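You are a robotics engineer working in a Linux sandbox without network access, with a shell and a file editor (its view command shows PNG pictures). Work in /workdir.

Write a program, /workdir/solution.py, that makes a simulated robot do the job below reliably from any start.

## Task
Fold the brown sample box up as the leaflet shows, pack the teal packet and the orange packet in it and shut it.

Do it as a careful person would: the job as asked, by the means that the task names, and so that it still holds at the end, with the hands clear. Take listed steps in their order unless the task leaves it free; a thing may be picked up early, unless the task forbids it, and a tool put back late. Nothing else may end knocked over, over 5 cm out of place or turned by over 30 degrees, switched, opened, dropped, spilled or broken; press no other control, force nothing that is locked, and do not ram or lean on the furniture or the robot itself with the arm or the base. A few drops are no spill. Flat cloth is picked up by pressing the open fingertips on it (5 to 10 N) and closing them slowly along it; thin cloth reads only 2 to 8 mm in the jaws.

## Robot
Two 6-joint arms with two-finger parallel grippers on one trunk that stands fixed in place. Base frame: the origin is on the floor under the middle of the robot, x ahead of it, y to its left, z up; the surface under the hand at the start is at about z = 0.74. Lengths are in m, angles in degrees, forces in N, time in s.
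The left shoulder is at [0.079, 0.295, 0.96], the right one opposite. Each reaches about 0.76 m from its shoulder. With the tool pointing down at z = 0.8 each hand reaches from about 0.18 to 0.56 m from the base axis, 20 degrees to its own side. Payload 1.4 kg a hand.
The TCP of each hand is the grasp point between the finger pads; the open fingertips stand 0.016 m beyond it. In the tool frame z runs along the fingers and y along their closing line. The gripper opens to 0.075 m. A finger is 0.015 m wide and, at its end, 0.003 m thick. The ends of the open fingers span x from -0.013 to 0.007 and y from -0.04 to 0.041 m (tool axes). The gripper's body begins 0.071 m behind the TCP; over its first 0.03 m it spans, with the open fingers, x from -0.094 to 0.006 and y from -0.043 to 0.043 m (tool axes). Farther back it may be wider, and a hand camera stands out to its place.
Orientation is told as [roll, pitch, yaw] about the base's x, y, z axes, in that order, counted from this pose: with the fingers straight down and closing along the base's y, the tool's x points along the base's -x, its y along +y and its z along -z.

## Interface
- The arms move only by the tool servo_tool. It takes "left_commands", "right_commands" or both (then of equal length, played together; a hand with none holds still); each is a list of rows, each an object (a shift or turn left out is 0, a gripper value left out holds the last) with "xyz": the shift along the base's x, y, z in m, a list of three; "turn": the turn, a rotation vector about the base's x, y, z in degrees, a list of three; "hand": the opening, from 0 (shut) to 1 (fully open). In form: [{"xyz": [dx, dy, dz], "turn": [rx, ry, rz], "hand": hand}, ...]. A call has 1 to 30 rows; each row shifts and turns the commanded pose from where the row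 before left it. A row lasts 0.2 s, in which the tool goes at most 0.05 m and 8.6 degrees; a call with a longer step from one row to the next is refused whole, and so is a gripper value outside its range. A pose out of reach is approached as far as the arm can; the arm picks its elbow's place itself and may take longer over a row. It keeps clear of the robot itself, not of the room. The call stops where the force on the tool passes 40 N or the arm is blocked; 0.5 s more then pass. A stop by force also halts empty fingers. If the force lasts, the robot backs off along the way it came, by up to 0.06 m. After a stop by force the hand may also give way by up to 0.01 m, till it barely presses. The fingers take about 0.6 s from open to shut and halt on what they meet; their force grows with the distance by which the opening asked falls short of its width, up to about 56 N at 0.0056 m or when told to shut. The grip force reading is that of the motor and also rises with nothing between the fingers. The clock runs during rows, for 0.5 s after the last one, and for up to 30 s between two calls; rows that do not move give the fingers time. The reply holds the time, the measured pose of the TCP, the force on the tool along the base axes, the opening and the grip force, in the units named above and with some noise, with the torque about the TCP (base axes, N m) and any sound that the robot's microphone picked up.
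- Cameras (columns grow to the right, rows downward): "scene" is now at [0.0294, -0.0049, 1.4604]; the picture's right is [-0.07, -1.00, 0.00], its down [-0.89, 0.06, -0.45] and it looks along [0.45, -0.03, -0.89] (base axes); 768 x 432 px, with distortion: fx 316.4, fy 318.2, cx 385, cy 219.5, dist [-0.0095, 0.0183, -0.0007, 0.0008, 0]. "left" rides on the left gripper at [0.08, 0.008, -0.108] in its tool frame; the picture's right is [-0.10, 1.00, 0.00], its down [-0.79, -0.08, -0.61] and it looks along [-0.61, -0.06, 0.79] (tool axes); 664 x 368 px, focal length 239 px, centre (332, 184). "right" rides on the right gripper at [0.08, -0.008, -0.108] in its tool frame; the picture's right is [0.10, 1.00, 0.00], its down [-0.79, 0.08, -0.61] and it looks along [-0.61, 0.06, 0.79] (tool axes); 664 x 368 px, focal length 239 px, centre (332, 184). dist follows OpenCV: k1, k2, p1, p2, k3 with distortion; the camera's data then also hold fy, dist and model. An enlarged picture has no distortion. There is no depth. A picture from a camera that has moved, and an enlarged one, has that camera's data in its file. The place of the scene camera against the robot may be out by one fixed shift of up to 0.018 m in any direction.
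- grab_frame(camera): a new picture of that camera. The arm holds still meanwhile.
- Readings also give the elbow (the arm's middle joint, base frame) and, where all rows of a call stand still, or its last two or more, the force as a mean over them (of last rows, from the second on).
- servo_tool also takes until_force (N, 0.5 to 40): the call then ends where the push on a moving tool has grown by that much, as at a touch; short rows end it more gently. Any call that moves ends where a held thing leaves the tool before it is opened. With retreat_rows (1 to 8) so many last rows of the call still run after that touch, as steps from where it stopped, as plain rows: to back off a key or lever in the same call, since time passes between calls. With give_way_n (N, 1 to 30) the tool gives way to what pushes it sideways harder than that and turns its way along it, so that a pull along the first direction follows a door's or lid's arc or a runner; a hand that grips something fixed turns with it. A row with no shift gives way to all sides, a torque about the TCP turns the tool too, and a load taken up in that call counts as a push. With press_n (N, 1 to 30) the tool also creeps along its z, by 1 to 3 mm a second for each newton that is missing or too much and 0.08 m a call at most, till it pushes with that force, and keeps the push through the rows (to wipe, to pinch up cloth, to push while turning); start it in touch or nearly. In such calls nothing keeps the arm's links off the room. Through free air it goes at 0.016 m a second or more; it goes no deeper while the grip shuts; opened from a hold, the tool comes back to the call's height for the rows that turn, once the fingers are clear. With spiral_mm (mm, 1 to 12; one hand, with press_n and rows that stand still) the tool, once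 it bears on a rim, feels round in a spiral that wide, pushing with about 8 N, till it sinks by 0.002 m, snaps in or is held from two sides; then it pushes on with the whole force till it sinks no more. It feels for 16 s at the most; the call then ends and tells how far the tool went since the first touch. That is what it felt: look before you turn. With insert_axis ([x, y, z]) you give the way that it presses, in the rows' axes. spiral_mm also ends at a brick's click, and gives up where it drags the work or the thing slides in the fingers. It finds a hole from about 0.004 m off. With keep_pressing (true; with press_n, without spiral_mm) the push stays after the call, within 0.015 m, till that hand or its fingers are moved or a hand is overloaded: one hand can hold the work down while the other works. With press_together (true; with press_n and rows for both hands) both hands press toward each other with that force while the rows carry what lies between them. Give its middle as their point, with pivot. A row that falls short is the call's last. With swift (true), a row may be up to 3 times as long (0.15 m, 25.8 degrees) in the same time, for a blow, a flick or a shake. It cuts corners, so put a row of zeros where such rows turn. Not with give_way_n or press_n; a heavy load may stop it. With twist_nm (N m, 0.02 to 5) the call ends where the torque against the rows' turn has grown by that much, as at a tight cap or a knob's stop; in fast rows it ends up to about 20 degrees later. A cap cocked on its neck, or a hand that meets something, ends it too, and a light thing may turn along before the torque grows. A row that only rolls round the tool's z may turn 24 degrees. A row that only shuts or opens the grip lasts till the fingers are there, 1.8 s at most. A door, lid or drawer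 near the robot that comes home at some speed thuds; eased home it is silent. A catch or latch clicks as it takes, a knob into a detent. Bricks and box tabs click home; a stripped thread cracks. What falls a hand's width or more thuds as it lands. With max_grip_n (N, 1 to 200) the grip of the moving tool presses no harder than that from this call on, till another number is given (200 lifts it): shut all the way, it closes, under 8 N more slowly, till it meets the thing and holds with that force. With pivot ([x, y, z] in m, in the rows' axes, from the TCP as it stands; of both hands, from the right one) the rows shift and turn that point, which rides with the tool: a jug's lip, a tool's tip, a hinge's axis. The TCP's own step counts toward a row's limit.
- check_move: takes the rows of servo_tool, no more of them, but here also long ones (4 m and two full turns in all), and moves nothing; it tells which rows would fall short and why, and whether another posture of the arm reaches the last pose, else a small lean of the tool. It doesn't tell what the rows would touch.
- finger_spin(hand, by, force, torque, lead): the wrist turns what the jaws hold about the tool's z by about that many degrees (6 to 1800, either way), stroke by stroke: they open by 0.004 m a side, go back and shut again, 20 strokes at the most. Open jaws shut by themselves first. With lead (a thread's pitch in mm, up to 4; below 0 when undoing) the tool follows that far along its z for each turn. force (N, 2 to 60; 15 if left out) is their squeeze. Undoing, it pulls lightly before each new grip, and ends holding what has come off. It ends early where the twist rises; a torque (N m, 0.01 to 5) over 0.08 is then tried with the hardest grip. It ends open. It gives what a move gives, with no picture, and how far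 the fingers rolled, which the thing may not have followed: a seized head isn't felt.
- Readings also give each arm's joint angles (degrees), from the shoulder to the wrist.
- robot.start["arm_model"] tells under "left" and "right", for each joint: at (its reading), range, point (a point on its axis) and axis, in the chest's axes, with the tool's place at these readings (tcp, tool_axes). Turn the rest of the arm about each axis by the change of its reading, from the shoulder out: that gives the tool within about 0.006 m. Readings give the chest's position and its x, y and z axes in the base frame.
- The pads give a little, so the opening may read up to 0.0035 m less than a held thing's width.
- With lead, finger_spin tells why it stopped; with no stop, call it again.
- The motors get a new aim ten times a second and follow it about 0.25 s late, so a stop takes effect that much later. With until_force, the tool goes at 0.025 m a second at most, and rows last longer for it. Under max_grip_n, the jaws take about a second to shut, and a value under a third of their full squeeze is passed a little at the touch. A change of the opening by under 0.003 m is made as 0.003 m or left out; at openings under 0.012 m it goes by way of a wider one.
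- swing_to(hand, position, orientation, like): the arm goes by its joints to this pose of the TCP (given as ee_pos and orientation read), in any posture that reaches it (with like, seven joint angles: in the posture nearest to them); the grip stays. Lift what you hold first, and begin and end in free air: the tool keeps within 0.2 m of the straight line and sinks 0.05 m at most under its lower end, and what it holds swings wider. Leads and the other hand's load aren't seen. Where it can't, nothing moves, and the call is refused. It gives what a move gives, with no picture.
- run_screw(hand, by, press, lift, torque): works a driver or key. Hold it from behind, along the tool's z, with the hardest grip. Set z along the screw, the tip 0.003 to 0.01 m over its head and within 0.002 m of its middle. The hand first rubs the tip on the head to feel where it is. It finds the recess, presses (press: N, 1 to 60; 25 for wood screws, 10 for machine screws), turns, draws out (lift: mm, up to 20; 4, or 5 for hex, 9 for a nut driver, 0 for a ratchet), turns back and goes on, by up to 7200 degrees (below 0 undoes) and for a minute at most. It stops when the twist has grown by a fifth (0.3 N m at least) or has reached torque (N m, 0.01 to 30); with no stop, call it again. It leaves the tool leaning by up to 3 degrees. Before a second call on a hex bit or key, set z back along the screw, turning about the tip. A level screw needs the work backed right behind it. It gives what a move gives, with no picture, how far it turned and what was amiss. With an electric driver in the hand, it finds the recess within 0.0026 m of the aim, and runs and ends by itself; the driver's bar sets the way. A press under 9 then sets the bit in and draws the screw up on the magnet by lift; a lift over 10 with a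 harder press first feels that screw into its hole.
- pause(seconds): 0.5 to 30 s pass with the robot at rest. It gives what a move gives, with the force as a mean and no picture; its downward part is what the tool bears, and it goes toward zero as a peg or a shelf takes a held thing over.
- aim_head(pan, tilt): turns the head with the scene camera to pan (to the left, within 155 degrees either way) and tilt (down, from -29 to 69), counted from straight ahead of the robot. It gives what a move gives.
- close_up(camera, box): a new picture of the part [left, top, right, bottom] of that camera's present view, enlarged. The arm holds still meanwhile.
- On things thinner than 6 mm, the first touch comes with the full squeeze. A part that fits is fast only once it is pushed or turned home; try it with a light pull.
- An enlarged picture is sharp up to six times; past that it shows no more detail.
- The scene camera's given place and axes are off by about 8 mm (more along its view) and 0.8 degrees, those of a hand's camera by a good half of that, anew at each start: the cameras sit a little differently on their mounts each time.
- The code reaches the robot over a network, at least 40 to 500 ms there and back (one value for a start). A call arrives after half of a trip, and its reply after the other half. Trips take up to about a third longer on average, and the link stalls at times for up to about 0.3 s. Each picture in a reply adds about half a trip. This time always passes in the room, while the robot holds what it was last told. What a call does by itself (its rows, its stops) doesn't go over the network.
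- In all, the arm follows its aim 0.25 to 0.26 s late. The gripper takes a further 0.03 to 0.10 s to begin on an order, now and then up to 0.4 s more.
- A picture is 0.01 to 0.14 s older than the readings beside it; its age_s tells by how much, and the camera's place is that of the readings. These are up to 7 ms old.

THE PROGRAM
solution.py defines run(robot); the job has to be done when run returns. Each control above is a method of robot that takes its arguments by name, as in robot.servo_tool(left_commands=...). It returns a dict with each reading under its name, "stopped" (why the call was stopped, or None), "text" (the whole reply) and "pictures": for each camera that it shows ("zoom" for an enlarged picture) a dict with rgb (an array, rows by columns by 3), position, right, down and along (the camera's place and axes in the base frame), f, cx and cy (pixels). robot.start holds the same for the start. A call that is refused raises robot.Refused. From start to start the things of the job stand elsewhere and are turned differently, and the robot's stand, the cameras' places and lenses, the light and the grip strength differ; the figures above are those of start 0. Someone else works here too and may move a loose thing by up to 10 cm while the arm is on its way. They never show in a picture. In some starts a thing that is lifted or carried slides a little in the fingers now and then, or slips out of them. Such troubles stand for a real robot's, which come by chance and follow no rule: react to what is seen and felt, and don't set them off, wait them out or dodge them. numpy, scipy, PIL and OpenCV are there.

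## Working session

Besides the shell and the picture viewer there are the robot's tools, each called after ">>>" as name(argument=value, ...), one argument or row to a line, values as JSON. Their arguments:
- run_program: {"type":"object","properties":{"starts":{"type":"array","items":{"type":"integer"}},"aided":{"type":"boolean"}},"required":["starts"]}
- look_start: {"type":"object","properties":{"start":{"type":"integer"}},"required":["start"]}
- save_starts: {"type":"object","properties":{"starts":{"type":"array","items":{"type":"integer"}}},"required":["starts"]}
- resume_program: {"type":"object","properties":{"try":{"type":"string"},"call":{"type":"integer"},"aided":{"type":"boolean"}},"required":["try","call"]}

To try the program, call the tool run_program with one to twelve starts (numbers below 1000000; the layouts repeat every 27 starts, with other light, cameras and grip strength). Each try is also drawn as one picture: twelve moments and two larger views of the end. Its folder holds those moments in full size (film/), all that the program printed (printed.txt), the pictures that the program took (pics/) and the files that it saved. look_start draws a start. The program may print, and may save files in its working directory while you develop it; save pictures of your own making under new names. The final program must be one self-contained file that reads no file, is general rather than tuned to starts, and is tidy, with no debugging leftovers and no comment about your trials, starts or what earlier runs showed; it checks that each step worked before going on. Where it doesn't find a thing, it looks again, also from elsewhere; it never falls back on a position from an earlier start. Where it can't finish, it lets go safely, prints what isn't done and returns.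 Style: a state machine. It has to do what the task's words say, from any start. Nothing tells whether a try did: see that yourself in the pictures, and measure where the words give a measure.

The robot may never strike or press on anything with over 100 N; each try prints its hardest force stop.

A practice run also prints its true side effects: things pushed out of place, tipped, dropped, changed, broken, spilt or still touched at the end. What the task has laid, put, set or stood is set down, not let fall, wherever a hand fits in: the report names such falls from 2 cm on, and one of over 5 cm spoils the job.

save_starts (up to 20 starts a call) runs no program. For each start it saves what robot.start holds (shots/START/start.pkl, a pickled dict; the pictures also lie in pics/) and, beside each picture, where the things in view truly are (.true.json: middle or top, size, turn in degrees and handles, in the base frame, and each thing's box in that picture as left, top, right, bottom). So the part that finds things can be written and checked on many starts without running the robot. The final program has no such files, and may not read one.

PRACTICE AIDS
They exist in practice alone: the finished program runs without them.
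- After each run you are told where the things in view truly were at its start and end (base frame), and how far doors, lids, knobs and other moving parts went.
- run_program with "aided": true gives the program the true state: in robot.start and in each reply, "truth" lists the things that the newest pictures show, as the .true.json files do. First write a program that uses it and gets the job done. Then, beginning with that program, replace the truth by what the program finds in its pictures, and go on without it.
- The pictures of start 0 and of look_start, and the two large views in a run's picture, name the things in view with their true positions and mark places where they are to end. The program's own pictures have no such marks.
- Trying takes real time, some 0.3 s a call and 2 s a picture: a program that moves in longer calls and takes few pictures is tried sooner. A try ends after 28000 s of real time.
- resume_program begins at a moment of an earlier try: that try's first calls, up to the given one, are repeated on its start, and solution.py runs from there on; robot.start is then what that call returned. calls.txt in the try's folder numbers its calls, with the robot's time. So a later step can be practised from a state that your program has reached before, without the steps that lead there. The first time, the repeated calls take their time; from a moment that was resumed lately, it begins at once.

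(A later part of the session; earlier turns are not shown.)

```bash
cd /workdir && cat src/f_rig.py src/g_plan.py
```

```text
# ---------------------------------------------------------------- keeping clear

TRUNK = np.array([[x, y, z] for x in (-0.1, 0.145) for y in (-0.36, 0.36) for z in (0.86, 0.9)])
ROOMY = 0.02


class Obstacles:
    """The table, the robot's trunk and a cloud of points on everything else."""

    def __init__(self, corner, *clouds):
        self.corner = corner
        self.points = np.vstack([np.zeros((0, 3)), *clouds])

    def plus(self, *clouds):
        return Obstacles(self.corner, self.points, *clouds)

    def above_table(self, points):
        return np.max([points[:, 2] - TABLE, self.corner[0] - points[:, 0], self.corner[1] - points[:, 1]], axis=0)

    def gaps(self, arm, joints, opening):
        """How far the fingers, and the rest of the arm, keep clear."""
        pose, links = arm.pose_of(joints), arm.links(joints)
        fingers, body = hand_gaps(pose, opening, self.points)
        skin = hand_skin(pose, opening)
        fixed = np.minimum(self.above_table(skin), (skin - TRUNK[-1])[:, ::2].max(1))
        count = 2 * len(FINGER_SKIN)
        squares = ((links ** 2).sum(1)[:, None] - 2 * links @ self.points.T + (self.points ** 2).sum(1)).min(initial=1.0)
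        forearm = min(math.sqrt(max(squares, 0.0)), self.above_table(links).min()) - LINK_RADIUS
        return min(fingers, fixed[:count].min()), min(body, fixed[count:].min(), forearm)

    def gap(self, arm, joints, opening):
        return min(self.gaps(arm, joints, opening))


def route(arm, goal, obstacles, opening):
    """A path of joints from where the arm is to the goal that keeps clear of the obstacles."""
    ends = [(arm.pose_of(q), obstacles.gap(arm, q, opening)) for q in (arm.wanted, goal)]
    rng = np.random.default_rng(0)

    def clear(joints):
        pose = arm.pose_of(joints)
        needed = min(ROOMY, *(gap - 2 * MM + 0.15 * max(0.0, pose.apart(end)[0] - 0.01) for end, gap in ends))
        return obstacles.gap(arm, joints, opening) > needed

    def above(pose, joints, daring):
        lifted = arm.joints_for(pose.back(rng.uniform(0, 0.08)) + UP * rng.uniform(0, 0.14)
                                + rng.normal(0, 0.08 * daring, 3))
        if spare(lifted) < 2:
            lifted = joints - [0, rng.uniform(4, 25), 0, 0, 0, 0]
        return np.clip(lifted + rng.normal(0, 8 * daring, 6), LOWEST + 2, HIGHEST - 2)

    found = []
    for attempt in range(600):
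        stations = [arm.wanted, goal]
        if attempt:
            stations[1:1] = [above(pose, q, min(1.0, attempt / 200)) for (pose, _), q in zip(ends, stations)]
        if attempt > 30 and attempt % 2:
            stations.insert(2, np.clip((stations[1] + stations[2]) / 2 + rng.normal([0, -20, 0, 0, 0, 0], 15),
                                       LOWEST + 2, HIGHEST - 2))
        path = np.vstack([steps(a, b, 1.5)[1:] for a, b in zip(stations, stations[1:])])
        if all(clear(q) for q in rng.permutation(path)):
            found.append(path)
            if not attempt or len(found) == 3:
                break
    if not found:
        raise Trouble(f"no free way for the {arm.name} arm")
    return min(found, key=len)


# ---------------------------------------------------------------- driving the robot

class Rig:
    """The robot with its two arms and three cameras, in true coordinates."""

    def __init__(self, robot):
        self.robot = robot
        self.left, self.right = self.arms = Arm("left", robot.start), Arm("right", robot.start)
        self.head_mount = Pose()
        self.greys = {}

    def other(self, arm):
        return self.left if arm is self.right else self.right

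    def call(self, name, **arguments):
        try:
            reply = getattr(self.robot, name)(**arguments)
        except self.robot.Refused as refusal:
            raise Trouble(f"{name} was refused: {refusal}") from None
        if "left_ee_pos" in reply:
            for arm in self.arms:
                arm.take(reply)
        return reply

    def play(self, rows, **options):
        """Run each arm's rows together."""
        count = max(map(len, rows.values()))
        rows = {arm: own + [{"xyz": [0, 0, 0]}] * (count - len(own)) for arm, own in rows.items()}
        for first in range(0, count, 30):
            reply = self.call("servo_tool", **options,
                              **{arm.name + "_commands": own[first:first + 30] for arm, own in rows.items()})
            if reply["stopped"] or "out of reach" in reply["text"]:
                for arm in rows:
                    arm.forget_aim()
                raise Trouble(f"a move was cut short ({reply['stopped'] or 'out of reach'})")

    def drive(self, paths, pace=1.0, openings=None):
        """Lead each arm along its path of joints, all ending together; pace 1 is about 0.15 m a second."""
        paths = {arm: np.vstack([arm.wanted, path]) for arm, path in paths.items()}
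        lengths = {}
        for arm, path in paths.items():
            poses = [arm.pose_of(q) for q in path]
            strides = np.array([a.apart(b) for a, b in zip(poses, poses[1:])]) / [0.03, 6.0]
            strides = np.maximum(strides.max(1), np.abs(np.diff(path, axis=0)).max(1) / 7)
            lengths[arm] = np.cumsum([0, *(strides + 1e-6)])
        count = math.ceil(max(length[-1] for length in lengths.values()) / pace)
        rows = {}
        for arm, path in paths.items():
            marks = np.linspace(0, lengths[arm][-1], count + 1)[1:]
            stations = np.column_stack([np.interp(marks, lengths[arm], joint) for joint in path.T])
            rows[arm] = [row for q in stations for row in arm.rows_to(q)]
            if openings and arm in openings:
                arm.opening = openings[arm]
                rows[arm][0]["hand"] = arm.opening / WIDE
        self.play(rows)

    def follow(self, arm, poses, pace=0.5):
        """Lead the tool in straight lines through the poses."""
        poses = [arm.goal, *poses]
        path = [arm.joints_for(pose) for a, b in zip(poses, poses[1:]) for pose in a.line_to(b)]
        if min(map(spare, path)) < -1:
            raise Trouble(f"the {arm.name} arm cannot reach that far")
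        self.drive({arm: path}, pace)

    def settle(self, arm, within=1.0 * MM):
        """Take out what the arm, in free air, has fallen short of its goal."""
        for _ in range(4):
            distance, angle = arm.pose.apart(arm.goal)
            if distance < within and angle < 700 * within:
                break
            arm.learn_lag()
            self.play({arm: arm.rows_to(arm.wanted)})

    def grip(self, arm, opening, **options):
        arm.opening = opening
        self.play({arm: [{"hand": opening / WIDE}, {"xyz": [0, 0, 0]}]}, **options)

    def wait(self, seconds):
        self.call("pause", seconds=seconds)

    def swing(self, arm, joints):
        """Go by the robot's own joint move, which also sets what the motors are told."""
        pose = arm.chain(joints)[3]
        orientation = Rotation.from_matrix(pose.R @ np.diag([-1.0, 1.0, -1.0])).as_euler("xyz", degrees=True)
        self.call("swing_to", hand=arm.name, position=pose.p.tolist(), orientation=orientation.tolist())
        arm.aim, arm.wanted, arm.way = pose, joints, np.zeros(6)

    def view(self, camera, box=None):
        """A new picture with its camera put in its true place."""
        if box is None:
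            picture = self.call("grab_frame", camera=camera)["pictures"][camera]
        else:
            picture = self.call("close_up", camera=camera, box=[int(v) for v in box])["pictures"]["zoom"]
        view = View(picture, self.greys.get(camera, (0.0, 0.05)))
        self.greys.setdefault(camera, view.grey)
        view.arm = next((arm for arm in self.arms if arm.name == camera), None)
        view.given = view.arm.read.inverse() @ view.camera if view.arm else view.camera
        view.joints = view.arm.joints if view.arm else None
        view.place(self.camera_of(view))
        own = len(FINGER) * 2 + 1
        view.hide_behind([TRUNK] + [body for arm in self.arms
                                    for body in arm.bodies()[:own if arm is view.arm else None]])
        return view

    def camera_of(self, view):
        if view.arm is None:
            return view.given @ self.head_mount
        return view.arm.pose_of(view.joints) @ view.given @ view.arm.mount


class Calibration:
    """Finds the errors of the joints' readings and of the cameras' mounts from views of the blank lying still."""

    ARM_DOUBT = [1.0, 2.0, 2.0, 3.0, 3.0, 3.0] + [0.004] * 3 + [0.01] * 3
    DOUBT = np.array(2 * ARM_DOUBT + [0.009] * 3 + [0.012] * 3 + [0.05, 0.05, 10.0])
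    SLACK = np.diag([0.7 * MM] * 3 + [0.003] * 3) ** 2

    def __init__(self, rig, carton):
        self.rig, self.first, self.carton = rig, carton, carton
        self.state = np.zeros(len(self.DOUBT))
        self.sightings = {}

    def put(self, state):
        values = state * self.DOUBT
        for arm, own in zip(self.rig.arms, (values[:12], values[12:24])):
            arm.errors, arm.mount = own[:6], Pose(own[6:9], twist(own[9:]))
        self.rig.head_mount = Pose(values[24:27], twist(values[27:30]))
        return Pose(self.first.pose.p + [*values[30:32], 0], turn(UP, values[32]) @ self.first.pose.R)

    def misfit(self, state):
        blank, misses = self.put(state), []
        for view, (camera, seen, weight) in self.sightings.items():
            expected = camera @ self.rig.camera_of(view).inverse() @ blank
            miss = weight @ np.concatenate([expected.p - seen.p, cv2.Rodrigues(expected.R @ seen.R.T)[0][:, 0]])
            misses.append(miss / (1 + miss @ miss / 40) ** 0.35)
        return np.concatenate([state, *misses])

    def sight(self, view, reaches):
        """Fit the blank in one view; tells whether it was found there."""
        view.place(self.rig.camera_of(view))
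        fits = [refine(self.carton, [view], {"shift": 0.02, "turn": 5}, r) for r in (reaches, (4, 3, 2, 1.5, 1.5))]
        (match, count), (seen, covariance) = max(((agreement(fit[0], [view]), fit) for fit in fits), key=lambda f: f[0])
        self.sightings.pop(view, None)
        if match > 0.2 and count > 25:
            weight = np.linalg.cholesky(np.linalg.inv(covariance[:6, :6] + self.SLACK)).T
            self.sightings[view] = view.camera, seen.pose, weight
        return view in self.sightings

    def solve(self):
        self.state = least_squares(self.misfit, self.state, method="lm", xtol=1e-4, ftol=1e-5).x
        self.carton = Carton(self.put(self.state))


# ---------------------------------------------------------------- choosing grips

PINCHED = 3 * MM
AJAR = 26 * MM
RUN_UP = 0.045


class Pinch:
    """The fingers on both faces of a panel, with their tips out (mm) from its crease and along it from its middle.

    They point at the crease but for the lean (degrees); flip tells which way round the hand is.
    """

    def __init__(self, arm, name, out, along, lean, flip):
        panel = PANELS[name]
        self.arm, self.name, self.choice = arm, name, (out, along, lean, flip)
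        pointing = panel.axis * math.sin(math.radians(lean)) - panel.outward * math.cos(math.radians(lean))
        self.local = tips_at(panel.pivot + (panel.outward * out + panel.axis * along) * MM, axes(pointing, flip * UP))

    def on(self, carton):
        return carton.frames[self.name] @ self.local

    def entry(self, standing, first):
        """The pose for the first carton, shifted so that the panel, as it stands, lies midway between the fingers."""
        pose = self.on(first)
        return pose + pose.R[:, 1] * (pose.R[:, 1] @ (self.on(standing).p - pose.p))

    def clear_of(self, carton):
        """The points of the carton that these fingers must not touch."""
        flat = [n for n in carried_by(self.name) if n == self.name or abs(carton.angles[n]) < 12]
        return carton.dots([n for n in NAMES if n not in flat])


def pinches(arm, name, outs, alongs, leans):
    return [Pinch(arm, name, *choice) for choice in itertools.product(outs, alongs, leans, (1, -1))]


def ease(arm, stages, floor=-9.0):
    """How safely (1 or more is ample, 0 is at a limit) the arm passes stages of pose, opening and obstacles.

    The rating is given up once it falls under the floor.
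    """
    score, path = 2.0, []
    for pose, _, _ in stages:
        path.append(arm.joints_for(pose))
        score = min(score, spare(path[-1]) / 8)
        if score <= floor:
            return score
    for joints, (_, opening, obstacles) in zip(path, stages):
        fingers, body = obstacles.gaps(arm, joints, opening)
        score = min(score, (fingers - HALF) / 0.004, (body - HALF) / 0.012)
        if score <= floor:
            break
    return score


def easiest(options, rate, enough=1.2):
    """The first option rated as enough, or else the best one, with its rating."""
    best, top = None, -1.0
    for option in options:
        score = rate(option, top)
        if score > top:
            best, top = option, score
            if top >= enough:
                break
    return best, top


def best_pinch(options, cartons, obstacles, standing=None, enough=1.2):
    """The easiest pinch that leads the carton through these states, after being taken on the standing one."""
    cartons = through(cartons, 9)
    checked = [*cartons[-1:0:-3], cartons[0]]
    during = [obstacles.plus(options[0].clear_of(carton)) for carton in checked]
    before = standing and obstacles.plus(standing.dots())

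    def rate(pinch, floor):
        score = 2.0
        for carton in checked + cartons:
            score = min(score, spare(pinch.arm.joints_for(pinch.on(carton))) / 8)
            if score <= floor:
                return score
        stages = [(pinch.on(carton), PINCHED, rest) for carton, rest in zip(checked, during)]
        if standing:
            entry = pinch.entry(standing, cartons[0])
            stages += [(entry.back(way), AJAR, before) for way in (0, RUN_UP / 2, RUN_UP)]
        return min(score, ease(pinch.arm, stages, floor))

    return easiest(options, rate, enough)
```

```bash
cd /workdir && cat src/h_work.py src/i_job.py dev/build.py dev/harness.py
```

```text
# ---------------------------------------------------------------- skills

CAMERA_IN_TOOL = np.array([0.08, 0.0, -0.108])
SIGHT_IN_TOOL = unit([-0.3, 0.0, 0.95])
PARKED = np.array([45.0, 10.0, 95.0, 74.0, 0.0, 5.0])
LEAN_ON = 8 * MM
PRESS_ON = 14 * MM
SLIP = 1.1


class Bench:
    """What is known of the table and the things on it, and the skills that work with them."""

    def __init__(self, robot):
        self.rig = Rig(robot)
        self.left, self.right = self.rig.arms
        self.rng = np.random.default_rng(0)
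        self.carton = None
        self.corner = (0.0, -1.0)
        self.things = np.zeros((0, 3))
        self.packets = {}
        self.held = {}
        self.overview = None

    def surroundings(self, arm=None, but=None):
        """All but the carton, this arm and the packet named."""
        clouds = [pose(PACKET_DOTS) for colour, pose in self.packets.items() if colour != but]
        if arm is not None:
            clouds += self.rig.other(arm).bodies()
        return Obstacles(self.corner, self.things, *clouds)

    def obstacles(self, arm):
        return self.surroundings(arm).plus(self.carton.dots())

    def travel(self, arm, goal, opening=None, obstacles=None):
        """Go through free air to a pose or to joints."""
        joints = arm.joints_for(goal) if isinstance(goal, Pose) else goal
        if spare(joints) < 0:
            raise Trouble(f"the {arm.name} arm cannot reach there")
        opening = arm.opening if opening is None else opening
        path = route(arm, joints, obstacles or self.obstacles(arm), max(opening, arm.opening))
        self.rig.drive({arm: path}, openings={arm: opening})

    def park(self, arm):
        self.travel(arm, PARKED * [arm.side, 1, 1, 1, 1, arm.side], WIDE)

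    def lookouts(self, arm, target, obstacles, gap, count, far=0.27):
        """Joints from which the hand's camera has the target in plain sight."""
        found = []
        for _ in range(200 * count):
            R = axes(turn(toward(self.rng.uniform(0, 360)), self.rng.uniform(0, 60)) @ -UP,
                     toward(self.rng.uniform(0, 360)))
            joints = arm.joints_for(Pose(target - R @ (SIGHT_IN_TOOL * self.rng.uniform(0.18, far) + CAMERA_IN_TOOL), R))
            if spare(joints) > 6 and (R @ SIGHT_IN_TOOL)[2] < -0.55 and obstacles.gap(arm, joints, WIDE) > gap:
                found.append(joints)
                if len(found) == count:
                    break
        return found

    def stand_by(self, arm):
        """Take the hand to its own side of the carton, where its camera looks at it."""
        self.let_go(arm)
        middle = self.carton.at(0, 0, 25)
        options = self.lookouts(arm, middle, self.obstacles(arm), 0.03, 60, far=0.33)

        def cost(joints):
            beside = (arm.side * (hand_skin(arm.pose_of(joints), WIDE) - middle)[:, 1]).min()
            return 3000 * max(0.0, 0.12 - beside) + np.abs(joints - arm.wanted).max()

        if options:
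            self.travel(arm, min(options, key=cost), WIDE)
        else:
            self.park(arm)

    def close_view(self, points):
        """An enlarged picture of these points from the scene camera."""
        pixels = self.overview.project(points)[0]
        middle, size = (pixels.max(0) + pixels.min(0)) / 2, self.overview.size
        half = min(max(((np.ptp(pixels, axis=0) + 30) / size).max(), 0.2), 1.0) * size / 2
        middle = np.clip(middle, half, size - half)
        return self.rig.view("scene", [*(middle - half), *(middle + half)])

    def look(self, **doubt):
        """Measure the carton anew."""
        views = [self.close_view(self.carton.corners())] + [self.rig.view(arm.name) for arm in self.rig.arms]
        self.carton = self.measure(views, doubt)

    def measure(self, views, doubt):
        return refine(self.carton, views, {"shift": (0.02, 0.02, 0), "turn": (0, 0, 8), **doubt}, (16, 10, 6, 4, 3, 2, 1.5))[0]

    def grasp(self, options, plan, least=0.2, obstacles=None):
        """Have one of these pinches on the carton, fit to lead it through the plan; keeps a grip that will do."""
        arm, obstacles = options[0].arm, obstacles or self.surroundings(options[0].arm)
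        held = self.held.get(arm)
        if held and held.name == options[0].name and best_pinch([held], plan, obstacles)[1] > max(least, 0.6):
            return held
        self.let_go(arm)
        pinch, score = best_pinch(options, plan, obstacles, self.carton)
        self.note("grasp", arm.name, options[0].name, round(score, 2), pinch and pinch.choice)
        if score < least:
            raise Trouble(f"the {arm.name} hand has no good grip on the {options[0].name}")
        pose = pinch.entry(self.carton, plan[0])
        self.travel(arm, pose.back(RUN_UP), AJAR)
        self.rig.settle(arm, 2 * MM)
        self.rig.follow(arm, [pose])
        self.rig.settle(arm)
        self.held[arm] = pinch
        self.rig.grip(arm, 0.0, max_grip_n=200)
        if not 1 * MM < arm.width < 5 * MM:
            raise Trouble(f"the {arm.name} fingers did not close on the {pinch.name}")
        self.carton = plan[0]
        return pinch

    def lead(self, arm, *cartons, press=LEAN_ON, pace=0.6):
        """Bring the carton by the pinched panel through these states, leaning on the table."""
        states = through([self.carton, *cartons], 8)
        self.rig.follow(arm, [self.held[arm].on(carton) + -press * UP for carton in states], pace)
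        self.carton = states[-1]

    def let_go(self, arm):
        if arm in self.held:
            self.rig.grip(arm, AJAR)
            del self.held[arm]
            self.rig.follow(arm, [Pose(arm.pose.p, arm.goal.R).back(RUN_UP)])

    def slide(self, shift):
        """Press the flat blank with the shut fingertips and push it along the table."""
        arm, obstacles = self.right, self.surroundings(self.right)
        spots = [tips_at(self.carton.at(-20, y, 1.5), turn(UP, spin) @ turn([0, 1, 0], lean) @ axes(-UP, [0, 1, 0]))
                 for y in (30, 0, -30) for lean in (0, 15, -15, 30, -30) for spin in range(0, 360, 30)]
        spot, score = easiest(spots, lambda spot, floor: ease(
            arm, [(spot + part * shift + z * UP, 0.0, obstacles) for part in (0, 1) for z in (0.01, 0.04)], floor))
        if score < 0.3:
            raise Trouble("the blank is out of reach")
        self.travel(arm, spot + 0.03 * UP, 0.0)
        self.rig.settle(arm, 3 * MM)
        self.rig.follow(arm, [spot + -PRESS_ON * UP], 0.3)
        self.rig.follow(arm, [spot + SLIP * shift + -PRESS_ON * UP], 0.3)
        self.carton = self.carton.moved(Pose(shift))
        self.rig.follow(arm, [Pose(arm.pose.p + 0.04 * UP, arm.goal.R)])


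# ---------------------------------------------------------------- the job

STATION = (0.38, -0.05)
OVERBENT = 147.0
DWELL = 20.0


class Job(Bench):
    """The state machine. Each state does one step, checks it and returns the next state."""

    def survey(self):
        for arm in self.rig.arms:
            self.rig.swing(arm, PARKED * [arm.side, 1, 1, 1, 1, arm.side])
        for pan, tilt in ((0, 58), (-20, 52), (20, 52)):
            self.rig.call("aim_head", pan=pan, tilt=tilt)
            self.overview = self.rig.view("scene")
            guesses = blank_guesses(self.overview)
            view = self.close_view(np.vstack([guess.corners() for guess in guesses]))
            fits = [refine(guess, [view], {"shift": (0.02, 0.02, 0), "turn": (0, 0, 5)})[0] for guess in guesses]
            self.carton = max(fits, key=lambda fit: agreement(fit, [view])[0])
            if agreement(self.carton, [view])[0] > 0.2:
                self.take_stock()
                return self.calibrate
        raise Trouble("the blank is not to be seen")

    def take_stock(self):
        """Find the table's edges, the packets and the other things in the overview."""
        self.corner = table_corner(self.overview, self.carton)
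        view = self.close_view([[x, y, TABLE] for x in (0.22, 0.75) for y in (-0.15, 0.42)])
        found = {colour: find_packet(view, colour) or find_packet(self.overview, colour) for colour in COLOURS}
        self.packets = {colour: pose for colour, pose in found.items() if pose}
        known = [self.carton.corners([name]) for name in NAMES] + [p(PACKET_CORNERS) for p in self.packets.values()]
        self.things = other_things(self.overview, self.corner, known)

    def calibrate(self):
        calibration = Calibration(self.rig, self.carton)
        calibration.sight(self.close_view(self.carton.corners()), (8, 6, 4, 3, 2, 1.5))
        for arm in self.rig.arms:
            obstacles = self.obstacles(arm).plus(self.carton.dots() + 0.02 * UP)
            options = [joints for far in (0.25, 0.33) for y in (-40, 30, 90)
                       for joints in self.lookouts(arm, self.carton.at(0, y), obstacles, 0.025, 40, far)]
            chosen = options[:1]
            while len(chosen) < 9:
                chosen.append(max(options, key=lambda q: min(np.linalg.norm((q - c)[3:] * [1, 1, 0.6]) for c in chosen)))
            for joints in sorted(chosen, key=lambda q: q[5]):
                self.travel(arm, joints, WIDE, obstacles)
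                calibration.sight(self.rig.view(arm.name), (28, 20, 14, 10, 7, 5, 3, 2, 1.5))
                calibration.solve()
            self.park(arm)
        for view in list(calibration.sightings):
            calibration.sight(view, (8, 6, 4, 3, 2, 1.5))
        calibration.solve()
        self.note("calibration", calibration)
        self.carton = calibration.carton
        self.overview = self.rig.view("scene")
        self.take_stock()
        return self.first_side

    def edge_plan(self, name, carton):
        """The pinches and the plan for raising a side that overhangs the table's edge, and their rating."""
        inward = carton.moved(Pose([0, 0.03, 0]))
        options, best = pinches(self.right, name, [23], [0, -20, 20, -35, 35], range(-60, 31, 10)), (None, -1.0)
        for first in (12, 22):
            plan = [carton.bent({name: first}), carton.bent({name: 50}), inward.bent({name: 100})]
            score = best_pinch(options, plan, self.surroundings(self.right), carton, 0.9)[1]
            best = max(best, (plan, score), key=lambda pair: pair[1])
        return options, *best

    def first_side(self):
        """Slide the side that faces right over the table's edge, where it can be pinched, and raise it."""
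        name = "side+" if self.carton.yaw < 0 else "side-"
        for _ in range(6):
            options, plan, score = self.edge_plan(name, self.carton)
            if score > 0.7:
                break
            x, y, _ = self.carton.pose.p
            shifts = [np.array([np.clip(x, 0.39, 0.42) - x, self.corner[1] + inside * MM - y, 0])
                      for inside in range(85, 45, -5)]
            shift, score = easiest(shifts, lambda s, _: self.edge_plan(name, self.carton.moved(Pose(s)))[2], 0.9)
            self.note("shift", shift, score)
            if score < 0.3:
                raise Trouble("no way to pinch the first side")
            self.slide(shift - [0, 6 * MM, 0])
            self.stand_by(self.right)
            self.look()
        else:
            raise Trouble("the blank would not slide to the table's edge")
        self.grasp(options, plan)
        self.lead(self.right, *plan[1:])
        self.lead(self.right, self.carton.bent({name: 60}))
        return self.crease_first

    def carry(self, arm, name, x, y, yaw):
        """Bring the carton by a side wall to that place, with as many grips as it takes."""
        options = pinches(arm, name, [23], [0, -25, 25], [0, -15, 15, -30, 30, -45, 45])
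        for _ in range(4):
            for share in (1.0, 0.7, 0.4):
                plan = between(self.carton, Carton.lying(x, y, yaw, self.carton.angles), share)
                if best_pinch(options, plan, self.surroundings(arm), self.carton, 0.6)[1] >= 0.6:
                    break
            self.grasp(options, plan)
            self.lead(arm, *plan[1:], press=2 * MM)
            if share == 1.0:
                return
        raise Trouble("the carton could not be brought into place")

    def crease(self, arm, name, options, angle, dwell=DWELL, rest=86):
        bent = self.carton.bent({name: angle})
        self.grasp(options, [self.carton, bent], -0.3)
        self.lead(arm, bent)
        while dwell > 0:
            self.rig.wait(min(dwell, 30))
            dwell -= 30
        self.note("overbent")
        self.lead(arm, bent.bent({name: rest}))

    def crease_first(self):
        name = "side+"
        self.carry(self.right, name, *STATION, -80)
        self.crease(self.right, name, pinches(self.right, name, [23], [0], range(-60, 31, 10)), 147, 20)
        return self.second_side

    def second_side(self):
        """Tip the blank by the side that is held, so that the other hand can pinch the other side."""
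        name, flat = "side-", self.carton
        self.lead(self.right, flat.pitched(262, 8), press=0)
        self.stand_by(self.left)
        self.look(**{"side+": 8})
        flat = self.carton.laid()
        plan = [self.carton.bent({name: 16}), flat.bent({name: 50}), flat.bent({name: 100})]
        self.grasp(pinches(self.left, name, [23], [0, -20, 20], range(-30, 61, 10)), plan, obstacles=self.surroundings())
        self.stand_by(self.right)
        self.lead(self.left, *plan[1:])
        self.lead(self.left, self.carton.bent({name: 60}))
        self.carry(self.left, name, *STATION, -105)
        self.crease(self.left, name, pinches(self.left, name, [23, 28], [0], range(-30, 61, 10)), 140, 30)
        self.stand_by(self.left)
        self.look(**{"side+": 8, "side-": 8})
        return None

    def note(self, *what):
        pass


def run(robot):
    state = Job(robot).survey
    while state:
        state = state()
#!/usr/bin/env python3
"""build.py [final] [truth] [ck=FILE] [goto=STATE] [stop=STATE] [x=EXTRA.py]"""
import sys,glob,base64,zlib
a=dict((x.split('=')+[True])[:2] for x in sys.argv[1:])
s=''.join(open(f).read() for f in sorted(glob.glob('/workdir/src/*.py')))
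if 'final' not in a:
    r=base64.b64encode(zlib.compress(open(glob.glob(a['ck'])[0],'rb').read())).decode() if 'ck' in a else None
    s+=f"\nUSE_TRUTH={'truth' in a}\nRESUME={r!r}\nGOTO={a.get('goto')!r}\nSTOP={a.get('stop')!r}\n"+open('/workdir/dev/harness.py').read()
    if 'x' in a: s+='\n'+open(a['x']).read()
compile(s,'solution.py','exec');open('/workdir/solution.py','w').write(s)


# ======================= dev harness
import pickle, sys, types, base64, zlib, traceback, io, time
np.set_printoptions(precision=3, suppress=True, linewidth=220)
TN={'side+':'right side','side-':'left side','front ear+':'right front ear','front ear-':'left front ear','back ear+':'right back ear','back ear-':'left back ear','front':'front wall','top':'wall top','inner':'inner wall','back':'back wall','lid':'lid','flap':'lid flap','wing+':'right lid wing','wing-':'left lid wing'}
SHORT={n:''.join(w[0] for w in n.rstrip('+-').split())+(n[-1] if n[-1] in '+-' else '') for n in HINGES};SHORT['flap']='fl'
_m=types.ModuleType('sol');sys.modules['sol']=_m
for _k,_v in list(globals().items()):
    if isinstance(_v,type) and _v.__module__==Pose.__module__ and _k!='Pose': _v.__module__='sol';setattr(_m,_k,_v)
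Pose.__module__='sol';_m.Pose=Pose
def _getstate(v): return {k:x for k,x in v.__dict__.items() if k not in('tint','card','layers')}
def _setstate(v,d):
    v.__dict__.update(d)
    pic={'rgb':v.rgb,'right':v.R[:,0],'down':v.R[:,1],'along':v.R[:,2],'position':v.position,'f':v.f[0],'fy':v.f[1],'cx':v.middle[0]+.5,'cy':v.middle[1]+.5}
    w=View(pic,v.grey);v.tint,v.card,v.layers=w.tint,w.card,w.layers
View.__getstate__=_getstate;View.__setstate__=_setstate
class Spy:
    def __init__(s,robot,n=0,truth=None):
        s.robot,s.n,s.truth,s.start,s.Refused=robot,n,truth or {},robot.start,robot.Refused;s.fresh=set();s.last=robot.start;s.see(robot.start)
    def see(s,r):
        if 'truth' in r: s.fresh=set()
        for o in r.get('truth',[]): k=o['name'].replace('brown sample box ','');s.truth[k]=o;s.fresh.add(k)
    def __getattr__(s,name):
        def f(**a):
            r=getattr(s.robot,name)(**a);s.n+=1;s.see(r)
            if 'left_ee_pos' in r: s.last=r
            extra=[l for l in r['text'].split('\n') if any(w in l.lower() for w in('sound','click','thud','reach','short','stop','heard'))]
            if r['stopped'] or extra: print('   !!',s.n,name,r['stopped'],extra)
            return r
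        return f
def true_carton(spy,guess):
    T=spy.truth
    if 'brown sample box' not in T: return guess
    ang={n:T[t]['now'] if t in T else guess.angles[n] for n,t in TN.items()}
    b=T['brown sample box'];A=[np.zeros(3)];B=[np.array(b['centre'])];a=[];bb=[]
    for n in('side+','side-','front','back'):
        if TN[n] in spy.fresh:
            o=T[TN[n]];A.append(PANELS[n].pivot);B.append(np.array(o['pivot']));a.append(PANELS[n].axis*.08);bb.append(np.array(o['axis'])*.08)
    if len(A)<3: return Carton.lying(*b['centre'][:2],b['yaw'],ang)
    A,B=np.array(A),np.array(B)
    R=Rotation.align_vectors(np.vstack([B-B.mean(0),bb]),np.vstack([A-A.mean(0),a]))[0].as_matrix()
    p=B.mean(0)-R@A.mean(0)
    if b['tilt']<.7 and p[2]<.7425: return Carton.lying(*p[:2],heading(R[:,0]),ang)
    return Carton(Pose(p,R),ang)
def tell(c): return f"({c.pose.p[0]:.3f},{c.pose.p[1]:.3f},{c.pose.p[2]:.3f}) yaw {c.yaw:.1f} tilt {np.degrees(np.arccos(min(1,c.pose.R[2,2]))):.1f} "+' '.join(f'{SHORT[n]}={a:.0f}' for n,a in c.angles.items() if abs(a)>.7)
def _note(job,*what):
    spy=job.rig.robot
    if what[0]=='calibration':
        c=what[1];v=c.state*c.DOUBT
        print('  cal',len(c.sightings),'L',v[:6].round(1),(v[6:9]*1e3).round(1),'R',v[12:18].round(1),(v[18:21]*1e3).round(1),'head',(v[24:27]*1e3).round(1),'miss',np.linalg.norm(c.misfit(c.state)[33:].reshape(-1,6),axis=1).round(1))
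        what=('cal blank',tell(c.carton))
    print(f" [{spy.n} t={spy.last['time_s']:.0f}]",*what,'| T',tell(true_carton(spy,job.carton)) if spy.truth and job.carton else '')
Job.note=_note
def hands(job):
    for a in job.rig.arms:
        print('    ',a.name[0],'err',((a.pose.p-a.goal.p)*1e3).round(1),np.degrees(twist_of(a.pose.R@a.goal.R.T)).round(1),'w',a.width,'F',job.rig.robot.last[a.name+'_contact_force'])
_measure=Job.measure
def measure(job,views,*a,**k):
    spy=job.rig.robot;t=true_carton(spy,job.carton)
    pickle.dump((views,job.carton,a,k,t,set(spy.fresh)),open(f'obs_{spy.n:04d}.pkl','wb'))
    if USE_TRUTH:
        print(f' [{spy.n}] look: expected',tell(job.carton),'\n        truth   ',tell(t));return t
    c=_measure(job,views,*a,**k)
    print(f' [{spy.n}] look: seen ',tell(c),'\n        truth',tell(t) if spy.truth else '');return c
Job.measure=measure
_cal=Calibration.__init__
def cal_init(s,rig,carton):
    if USE_TRUTH:
        T=rig.robot.truth['brown sample box'];carton=TRUE0[0];s.DOUBT=np.r_[s.DOUBT[:30],.0005,.0005,.2]
    _cal(s,rig,carton)
Calibration.__init__=cal_init
TRUE0=[None]
def save(job,label):
    spy=job.rig.robot;job.rig.robot=None;ov=job.overview
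    if ov is not None:
        job.overview=types.SimpleNamespace(**{k:getattr(ov,k) for k in('camera','position','R','f','middle','size')})
    pickle.dump((job,label,spy.n,spy.truth),open(f'ck_{spy.n:04d}_{label}.pkl','wb'));job.rig.robot=spy;job.overview=ov
    print(f"=== {spy.n} t={spy.last['time_s']:.0f} {label}")
def load(robot):
    job,label,n,truth=pickle.loads(zlib.decompress(base64.b64decode(RESUME)));job.rig.robot=Spy(robot,n,truth)
    ov=View.__new__(View);ov.__dict__.update(job.overview.__dict__);job.overview=ov
    fresh=Job(robot)
    for k,v in fresh.__dict__.items(): job.__dict__.setdefault(k,v)
    return job,label
def run(robot):
    if RESUME: job,label=load(robot);state=getattr(job,GOTO or label)
    else:
        job=Job(Spy(robot));state=job.survey
        if USE_TRUTH: TRUE0[0]=true_carton(job.rig.robot,Carton.lying(0,0,0))
    try:
        while state:
            state=state()
            save(job,state.__name__ if state else 'end')
            if state and state.__name__==STOP: break
    except Exception:
        traceback.print_exc(file=sys.stdout);hands(job)
```

```bash
cd /workdir && cat src/e_find.py | head -120; cat dev/dv.py; cat p.sh last.sh mont.py; ls dev pics runs shots; cat runs/027_start0/printed.txt
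```

```text
# ---------------------------------------------------------------- finding things

CELL = 4 * MM
MAP_X, MAP_Y = np.arange(0.0, 1.1, CELL), np.arange(-0.6, 0.7, CELL)
MAP = np.dstack([*np.meshgrid(MAP_X, MAP_Y, indexing="ij"), np.full((len(MAP_X), len(MAP_Y)), TABLE)])
PACKET = np.array([48, 75, 18]) * MM
PACKET_CORNERS = np.array(list(itertools.product((-0.5, 0.5), repeat=3))) * PACKET
PACKET_DOTS = np.array(list(itertools.product(*(steps(-h, h, 10 * MM) for h in PACKET / 2))))
COLOURS = ("teal", "orange")


def from_above(view, layer):
    """A layer of the view drawn on the map of the table's plane, and where the view shows that plane."""
    pixels = view.project(MAP.reshape(-1, 3))[0].reshape(*MAP.shape[:2], 2)
    return view.read(layer, pixels), view.shows(pixels) & (view.read(view.screen, pixels) > 5)


def blank_guesses(view):
    """Flat cartons that match the brown of the view best, one for each way round."""
    card, shown = from_above(view, view.card)
    brown = np.float32((card - 0.5) * shown)
    reach, found = 76, []
    padded = cv2.copyMakeBorder(brown, *[reach] * 4, cv2.BORDER_CONSTANT)
    for yaw in range(0, 360, 4):
        shape = np.zeros((2 * reach + 1,) * 2, np.float32)
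        for panel in PANELS.values():
            cells = (panel.outline @ turn(UP, yaw).T)[:, 1::-1] / CELL + reach
            cv2.fillPoly(shape, [np.int32(np.round(cells))], 1.0)
        match = cv2.matchTemplate(padded, 2 * shape - cv2.dilate(shape, np.ones((11, 11))), cv2.TM_CCORR)
        cell = np.unravel_index(match.argmax(), match.shape)
        found.append((match[cell], yaw, cell))
    best = max(found)
    other = max(f for f in found if abs(wrap(f[1] - best[1])) > 90)
    return [Carton.lying(*MAP[cell][:2], yaw) for _, yaw, cell in (best, other)]


def table_corner(view, carton):
    """The x of the table's front edge and the y of its right edge, from where its light top ends."""
    light = from_above(view, view.tint[..., 0])[0]
    middle = carton.at(0, 0)

    def edge(strip, places, low, high):
        rise = np.percentile(strip[4:] - strip[:-4], 60, axis=1)
        rise = np.where((places[2:-2] > low) & (places[2:-2] < high), np.maximum(rise, 0), 0)
        near = np.abs(np.arange(len(rise)) - rise.argmax()) < 5
        return np.average(places[2:-2][near], weights=rise[near] ** 2 + 1e-9)

    right = edge(light[(MAP_X > 0.32) & (MAP_X < 0.5)].T, MAP_Y, middle[1] - 0.45, middle[1])
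    front = edge(light[:, (MAP_Y > right) & (MAP_Y < 0.3)], MAP_X, 0.1, middle[0])
    return front, right


def other_things(view, corner, known):
    """Points on all that stands on the table besides the known bodies, taken as half as tall as it looks long."""
    tint, shown = from_above(view, view.tint)
    light = np.uint8(np.clip(tint[..., 0] * 45, 0, 255))
    odd = np.abs(np.float32(light) - cv2.medianBlur(light, 31)) > 0.33 * 45
    odd |= np.linalg.norm(tint[..., 1:], axis=2) > 0.3
    covered = np.zeros(odd.shape, np.uint8)
    for body in known:
        flat = view.onto(view.project(body)[0], TABLE)
        cv2.fillConvexPoly(covered, cv2.convexHull(np.int32((flat - MAP[0, 0])[:, 1::-1] / CELL)), 1)
    odd &= shown & (cv2.dilate(covered, np.ones((9, 9))) == 0)
    odd &= (MAP[..., 0] > corner[0] + 0.03) & (MAP[..., 1] > corner[1] + 0.02)
    odd = cv2.morphologyEx(np.uint8(odd), cv2.MORPH_CLOSE, np.ones((9, 9)))
    points = [np.zeros((0, 3))]
    for contour in cv2.findContours(odd, cv2.RETR_EXTERNAL, cv2.CHAIN_APPROX_NONE)[0]:
        rim = MAP[contour[::3, 0, 1], contour[::3, 0, 0]]
        if cv2.contourArea(contour) > 20:
            away = np.linalg.norm((rim - view.position)[:, :2], axis=1)
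            height = np.clip(np.ptp(rim[:, 0]) * (view.position[2] - TABLE) / away.min() / 2, 0.04, 0.35)
            points += [rim[away < away.min() + 0.15] + z * UP for z in steps(0.01, height, 0.025)]
    points = np.vstack(points)
    return points[points[:, 0] < 0.9]


def packet_mask(view, colour):
    red, yellow = view.tint[..., 1], view.tint[..., 2]
    mask = (red < -0.4) & (np.abs(yellow) < 0.2) if colour == "teal" else (red > 0.47) & (yellow > 0.4)
    return cv2.medianBlur(np.uint8(mask & (view.screen > 5)), 3)


def find_packet(view, colour, floor=TABLE):
    """The pose of a packet that lies flat at that height, from the outline of its colour, or None."""
    mask = cv2.morphologyEx(packet_mask(view, colour), cv2.MORPH_CLOSE, np.ones((5, 5)))
    ways = np.array([toward(a)[:2] for a in range(0, 360, 10)])
    best = (2.0 * MM, None)
    for contour in cv2.findContours(mask, cv2.RETR_EXTERNAL, cv2.CHAIN_APPROX_NONE)[0]:
        rim = np.float64(contour[:, 0])
        flat = view.onto(rim, floor + PACKET[2])
        area = cv2.contourArea(cv2.convexHull(np.float32(flat[:, :2]))) / (PACKET[0] * PACKET[1])
        if not 0.6 < area < 2.2 or not view.shows(rim, 1).all():
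            continue
        extent = (rim @ ways.T).max(0) + 0.5
        scale = view.project(flat.mean(0))[1][0] / view.f[0]

        def lying(x):
            return Pose([x[0], x[1], floor + PACKET[2] / 2], turn(UP, x[2]))

        def misfit(x):
            return ((view.project(lying(x)(PACKET_CORNERS))[0] @ ways.T).max(0) - extent) * scale - x[3]

        for yaw in (0, 60, 120):
            fit = least_squares(misfit, [*flat.mean(0)[:2], yaw, 0], x_scale=[MM, MM, 1, MM], loss="soft_l1", f_scale=MM)
            error = np.abs(fit.fun).mean() + max(0.0, abs(fit.x[3]) - 2 * MM - scale) / 2
            if error < best[0]:
                best = (error, lying(fit.x))
    return best[1]
"""offline helpers"""
import pickle,json,glob,sys,time
for f in sorted(glob.glob('/workdir/src/[a-g]_*.py')): exec(compile(open(f).read(),f,'exec'))
np.set_printoptions(precision=4,suppress=True,linewidth=200)
TN={'side+':'right side','side-':'left side','front ear+':'right front ear','front ear-':'left front ear','back ear+':'right back ear','back ear-':'left back ear','front':'front wall','top':'wall top','inner':'inner wall','back':'back wall','lid':'lid','flap':'lid flap','wing+':'right lid wing','wing-':'left lid wing'}
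def draw(carton,view,col=(0,255,0),im=None,k=1):
    if im is None: im=cv2.resize(view.rgb[...,::-1].copy(),None,fx=k,fy=k)
    o=Outline(carton,view)
    for p,n,t,a,b,fr in zip(o.pixels,o.normal,o.tangent,o.inner,o.outer,o.free):
        for d in {a,b}:
            q=(p+n*d+.5)*k-.5
            cv2.line(im,tuple(np.int32((q-t*1.5)*16)),tuple(np.int32((q+t*1.5)*16)),col if fr else (255,255,0),1,cv2.LINE_AA,4)
    return im
def mont(ims,cols,f='/workdir/pics/m.png',size=None):
    size=size or ims[0].shape[1::-1]
    ims=[cv2.resize(i,size,interpolation=cv2.INTER_AREA) for i in ims];ims+=[np.zeros_like(ims[0])]*(-len(ims)%cols)
    cv2.imwrite(f,np.vstack([np.hstack(ims[k:k+cols]) for k in range(0,len(ims),cols)]))
def loadpic(f):
    c=json.load(open(f+'.json'));c['rgb']=cv2.imread(f+'.png')[...,::-1].copy();return c
st0=pickle.load(open('/workdir/shots/0/start.pkl','rb'));L,Rt=Arm('left',st0),Arm('right',st0)
def bodies(arm,pose,w=PINCHED):
    q=arm.joints_for(pose);a=Arm(arm.name,st0);a.joints=q;a.pose=pose;a.width=w;return np.vstack(a.bodies())
def fmt(r): return '   --    ' if r[0] is None else f'{r[1]:5.2f} '+str(r[0].choice).replace(' ','')
def cyl(x,y,r=.028,h=.055): return np.array([[x+r*np.cos(a),y+r*np.sin(a),TABLE+z] for a in np.arange(0,6.28,.5) for z in(.01,.03,h)])
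#!/bin/bash
cd /workdir; cat $(ls -d runs/*/ | tail -1)printed.txt
#!/bin/bash
# montage of the newest run's own pictures: last.sh cols scale [first] [last]
cd /workdir; d=$(ls -d runs/*/ | tail -1); fs=$(ls $d/pics/*.png | grep -v /000_ | sed -n "${3:-1},${4:-100}p"); echo $fs | tr ' ' '\n' | xargs -n1 basename | tr '\n' ' '; python3 mont.py pics/m.png $1 $2 $fs
import sys
from PIL import Image
def mont(files,out,cols=2,scale=1.0):
    ims=[Image.open(f).convert('RGB') for f in files]
    ims=[i.resize((int(i.width*scale),int(i.height*scale)),Image.LANCZOS) for i in ims]
    w=max(i.width for i in ims);h=max(i.height for i in ims)
    rows=(len(ims)+cols-1)//cols
    M=Image.new('RGB',(w*cols,h*rows))
    for k,i in enumerate(ims): M.paste(i,((k%cols)*w,(k//cols)*h))
    M.save(out)
if __name__=='__main__':
    mont(sys.argv[4:],sys.argv[1],int(sys.argv[2]),float(sys.argv[3]))
dev:
build.py
dv.py
e1.py
e2.py
e3.py
e4.py
e5.py
e6.py
e7.py
e8.py
e9.py
harness.py
lib.py
mk.sh
rect.py
s1.py
tr.py
v4.py
x.py

pics:
m.png
m2.png

runs:
002_start0
003_start0
004_start0
005_start0
006_start0
007_start0
008_start0
009_start0
010_start0
011_start0
013_start0
014_start0
015_start0
015_start16
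015_start8
016_start0
017_start0
018_start0
019_start0
020_start0
021_start0
022_start0
022_start16
022_start8
023_start11
023_start13
023_start18
023_start19
023_start2
023_start23
024_start0
025_start0
026_start0
027_start0

shots:
0
1
10
11
12
13
14
15
16
17
18
19
2
20
21
22
23
24
25
26
3
4
5
6
7
8
9
 [83 t=190] grasp right side+ 1.05 (23, 0, -20, 1) | T (0.387,-0.048,0.741) yaw -82.0 tilt 0.0 s+=50 s-=1
 [95 t=232] overbent | T (0.391,-0.046,0.741) yaw -79.6 tilt 0.0 s+=147 fe+=-24 be+=-24 s-=1
=== 96 t=236 second_side
 [101] look: expected (0.383,-0.050,0.778) yaw -80.0 tilt 8.0 s+=86 
        truth    (0.388,-0.046,0.769) yaw -79.6 tilt 9.0 s+=82 fe+=-11 be+=-11 s-=1 fe-=1 f=1 b=2 l=2
 [101 t=242] grasp left side- -1.0 None | T (0.388,-0.046,0.769) yaw -79.6 tilt 9.0 s+=82 fe+=-11 be+=-11 s-=1 fe-=1 f=1 b=2 l=2
Traceback (most recent call last):
  File "solution.py", line 1469, in run
    state=state()
  File "solution.py", line 1354, in second_side
    self.grasp(pinches(self.left, name, [23], [0, -20, 20], range(-30, 61, 10)), plan, obstacles=self.surroundings())
    ~~~~~~~~~~^^^^^^^^^^^^^^^^^^^^^^^^^^^^^^^^^^^^^^^^^^^^^^^^^^^^^^^^^^^^^^^^^^^^^^^^^^^^^^^^^^^^^^^^^^^^^^^^^^^^^^^
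  File "solution.py", line 1182, in grasp
    raise Trouble(f"the {arm.name} hand has no good grip on the {options[0].name}")
sol.Trouble: the left hand has no good grip on the side-
     l err [-1.6 -2.1 -2. ] [ 0.2 -0.2 -0. ] w 0.0749 F [-2.4, 0.9, 1.0]
     r err [ 2.6 -0.  -2.5] [-0.2 -0.2 -0.1] w 0.0021 F [-5.0, -2.7, 0.2]
```

View /workdir/start0/pics/000_scene.png

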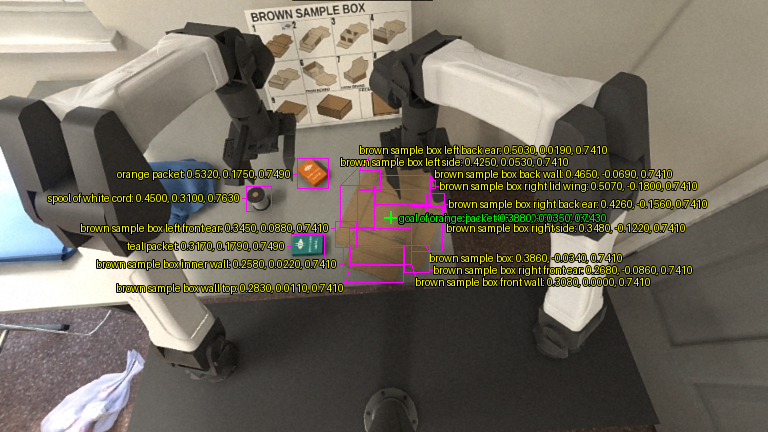

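```bash
cd /workdir && ls runs/027_start0 runs/027_start0/film runs/027_start0/pics; ls runs/002_start0/pics runs/003_start0/pics | head -40; cat dev/x.py | head -50
```

```text
runs/027_start0:
calls.txt
ck_0096_second_side.pkl
film
film.png
obs_0101.pkl
pics
printed.txt
solution.py

runs/027_start0/film:
00_123s.png
01_130s.png
02_137s.png
03_145s.png
04_152s.png
05_161s.png
06_171s.png
07_181s.png
08_190s.png
09_201s.png
10_232s.png
11_244s.png

runs/027_start0/pics:
127_zoom.json
127_zoom.png
128_left.json
128_left.png
129_right.json
129_right.png
runs/002_start0/pics:
000_left.json
000_left.png
000_right.json
000_right.png
000_scene.json
000_scene.png
003_scene.json
003_scene.png
004_zoom.json
004_zoom.png

runs/003_start0/pics:
000_left.json
000_left.png
000_right.json
000_right.png
000_scene.json
000_scene.png
003_zoom.json
003_zoom.png
004_zoom.json
004_zoom.png
005_zoom.json
005_zoom.png
006_zoom.json
006_zoom.png
008_zoom.json
008_zoom.png
009_zoom.json
009_zoom.png
010_zoom.json
010_zoom.png
def exp(self):
    arm=self.right;name='side+'
    def rest(tag):
        self.rig.grip(arm,0.04);self.rig.wait(1);self.note(tag,'released');self.rig.wait(10);self.note(tag,'10 s')
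        self.rig.grip(arm,0.0)
    rest('86')
    for a in(70,60,50,40,30):
        self.lead(arm,self.carton.bent({name:a}),press=2*MM);self.note('tool at',a)
    self.lead(arm,self.carton.bent({name:65}),press=2*MM);rest('65')
    self.lead(arm,self.carton.bent({name:140}));self.note('bent');self.lead(arm,self.carton.bent({name:80}));rest('quick 140')
Job.exp=exp
```

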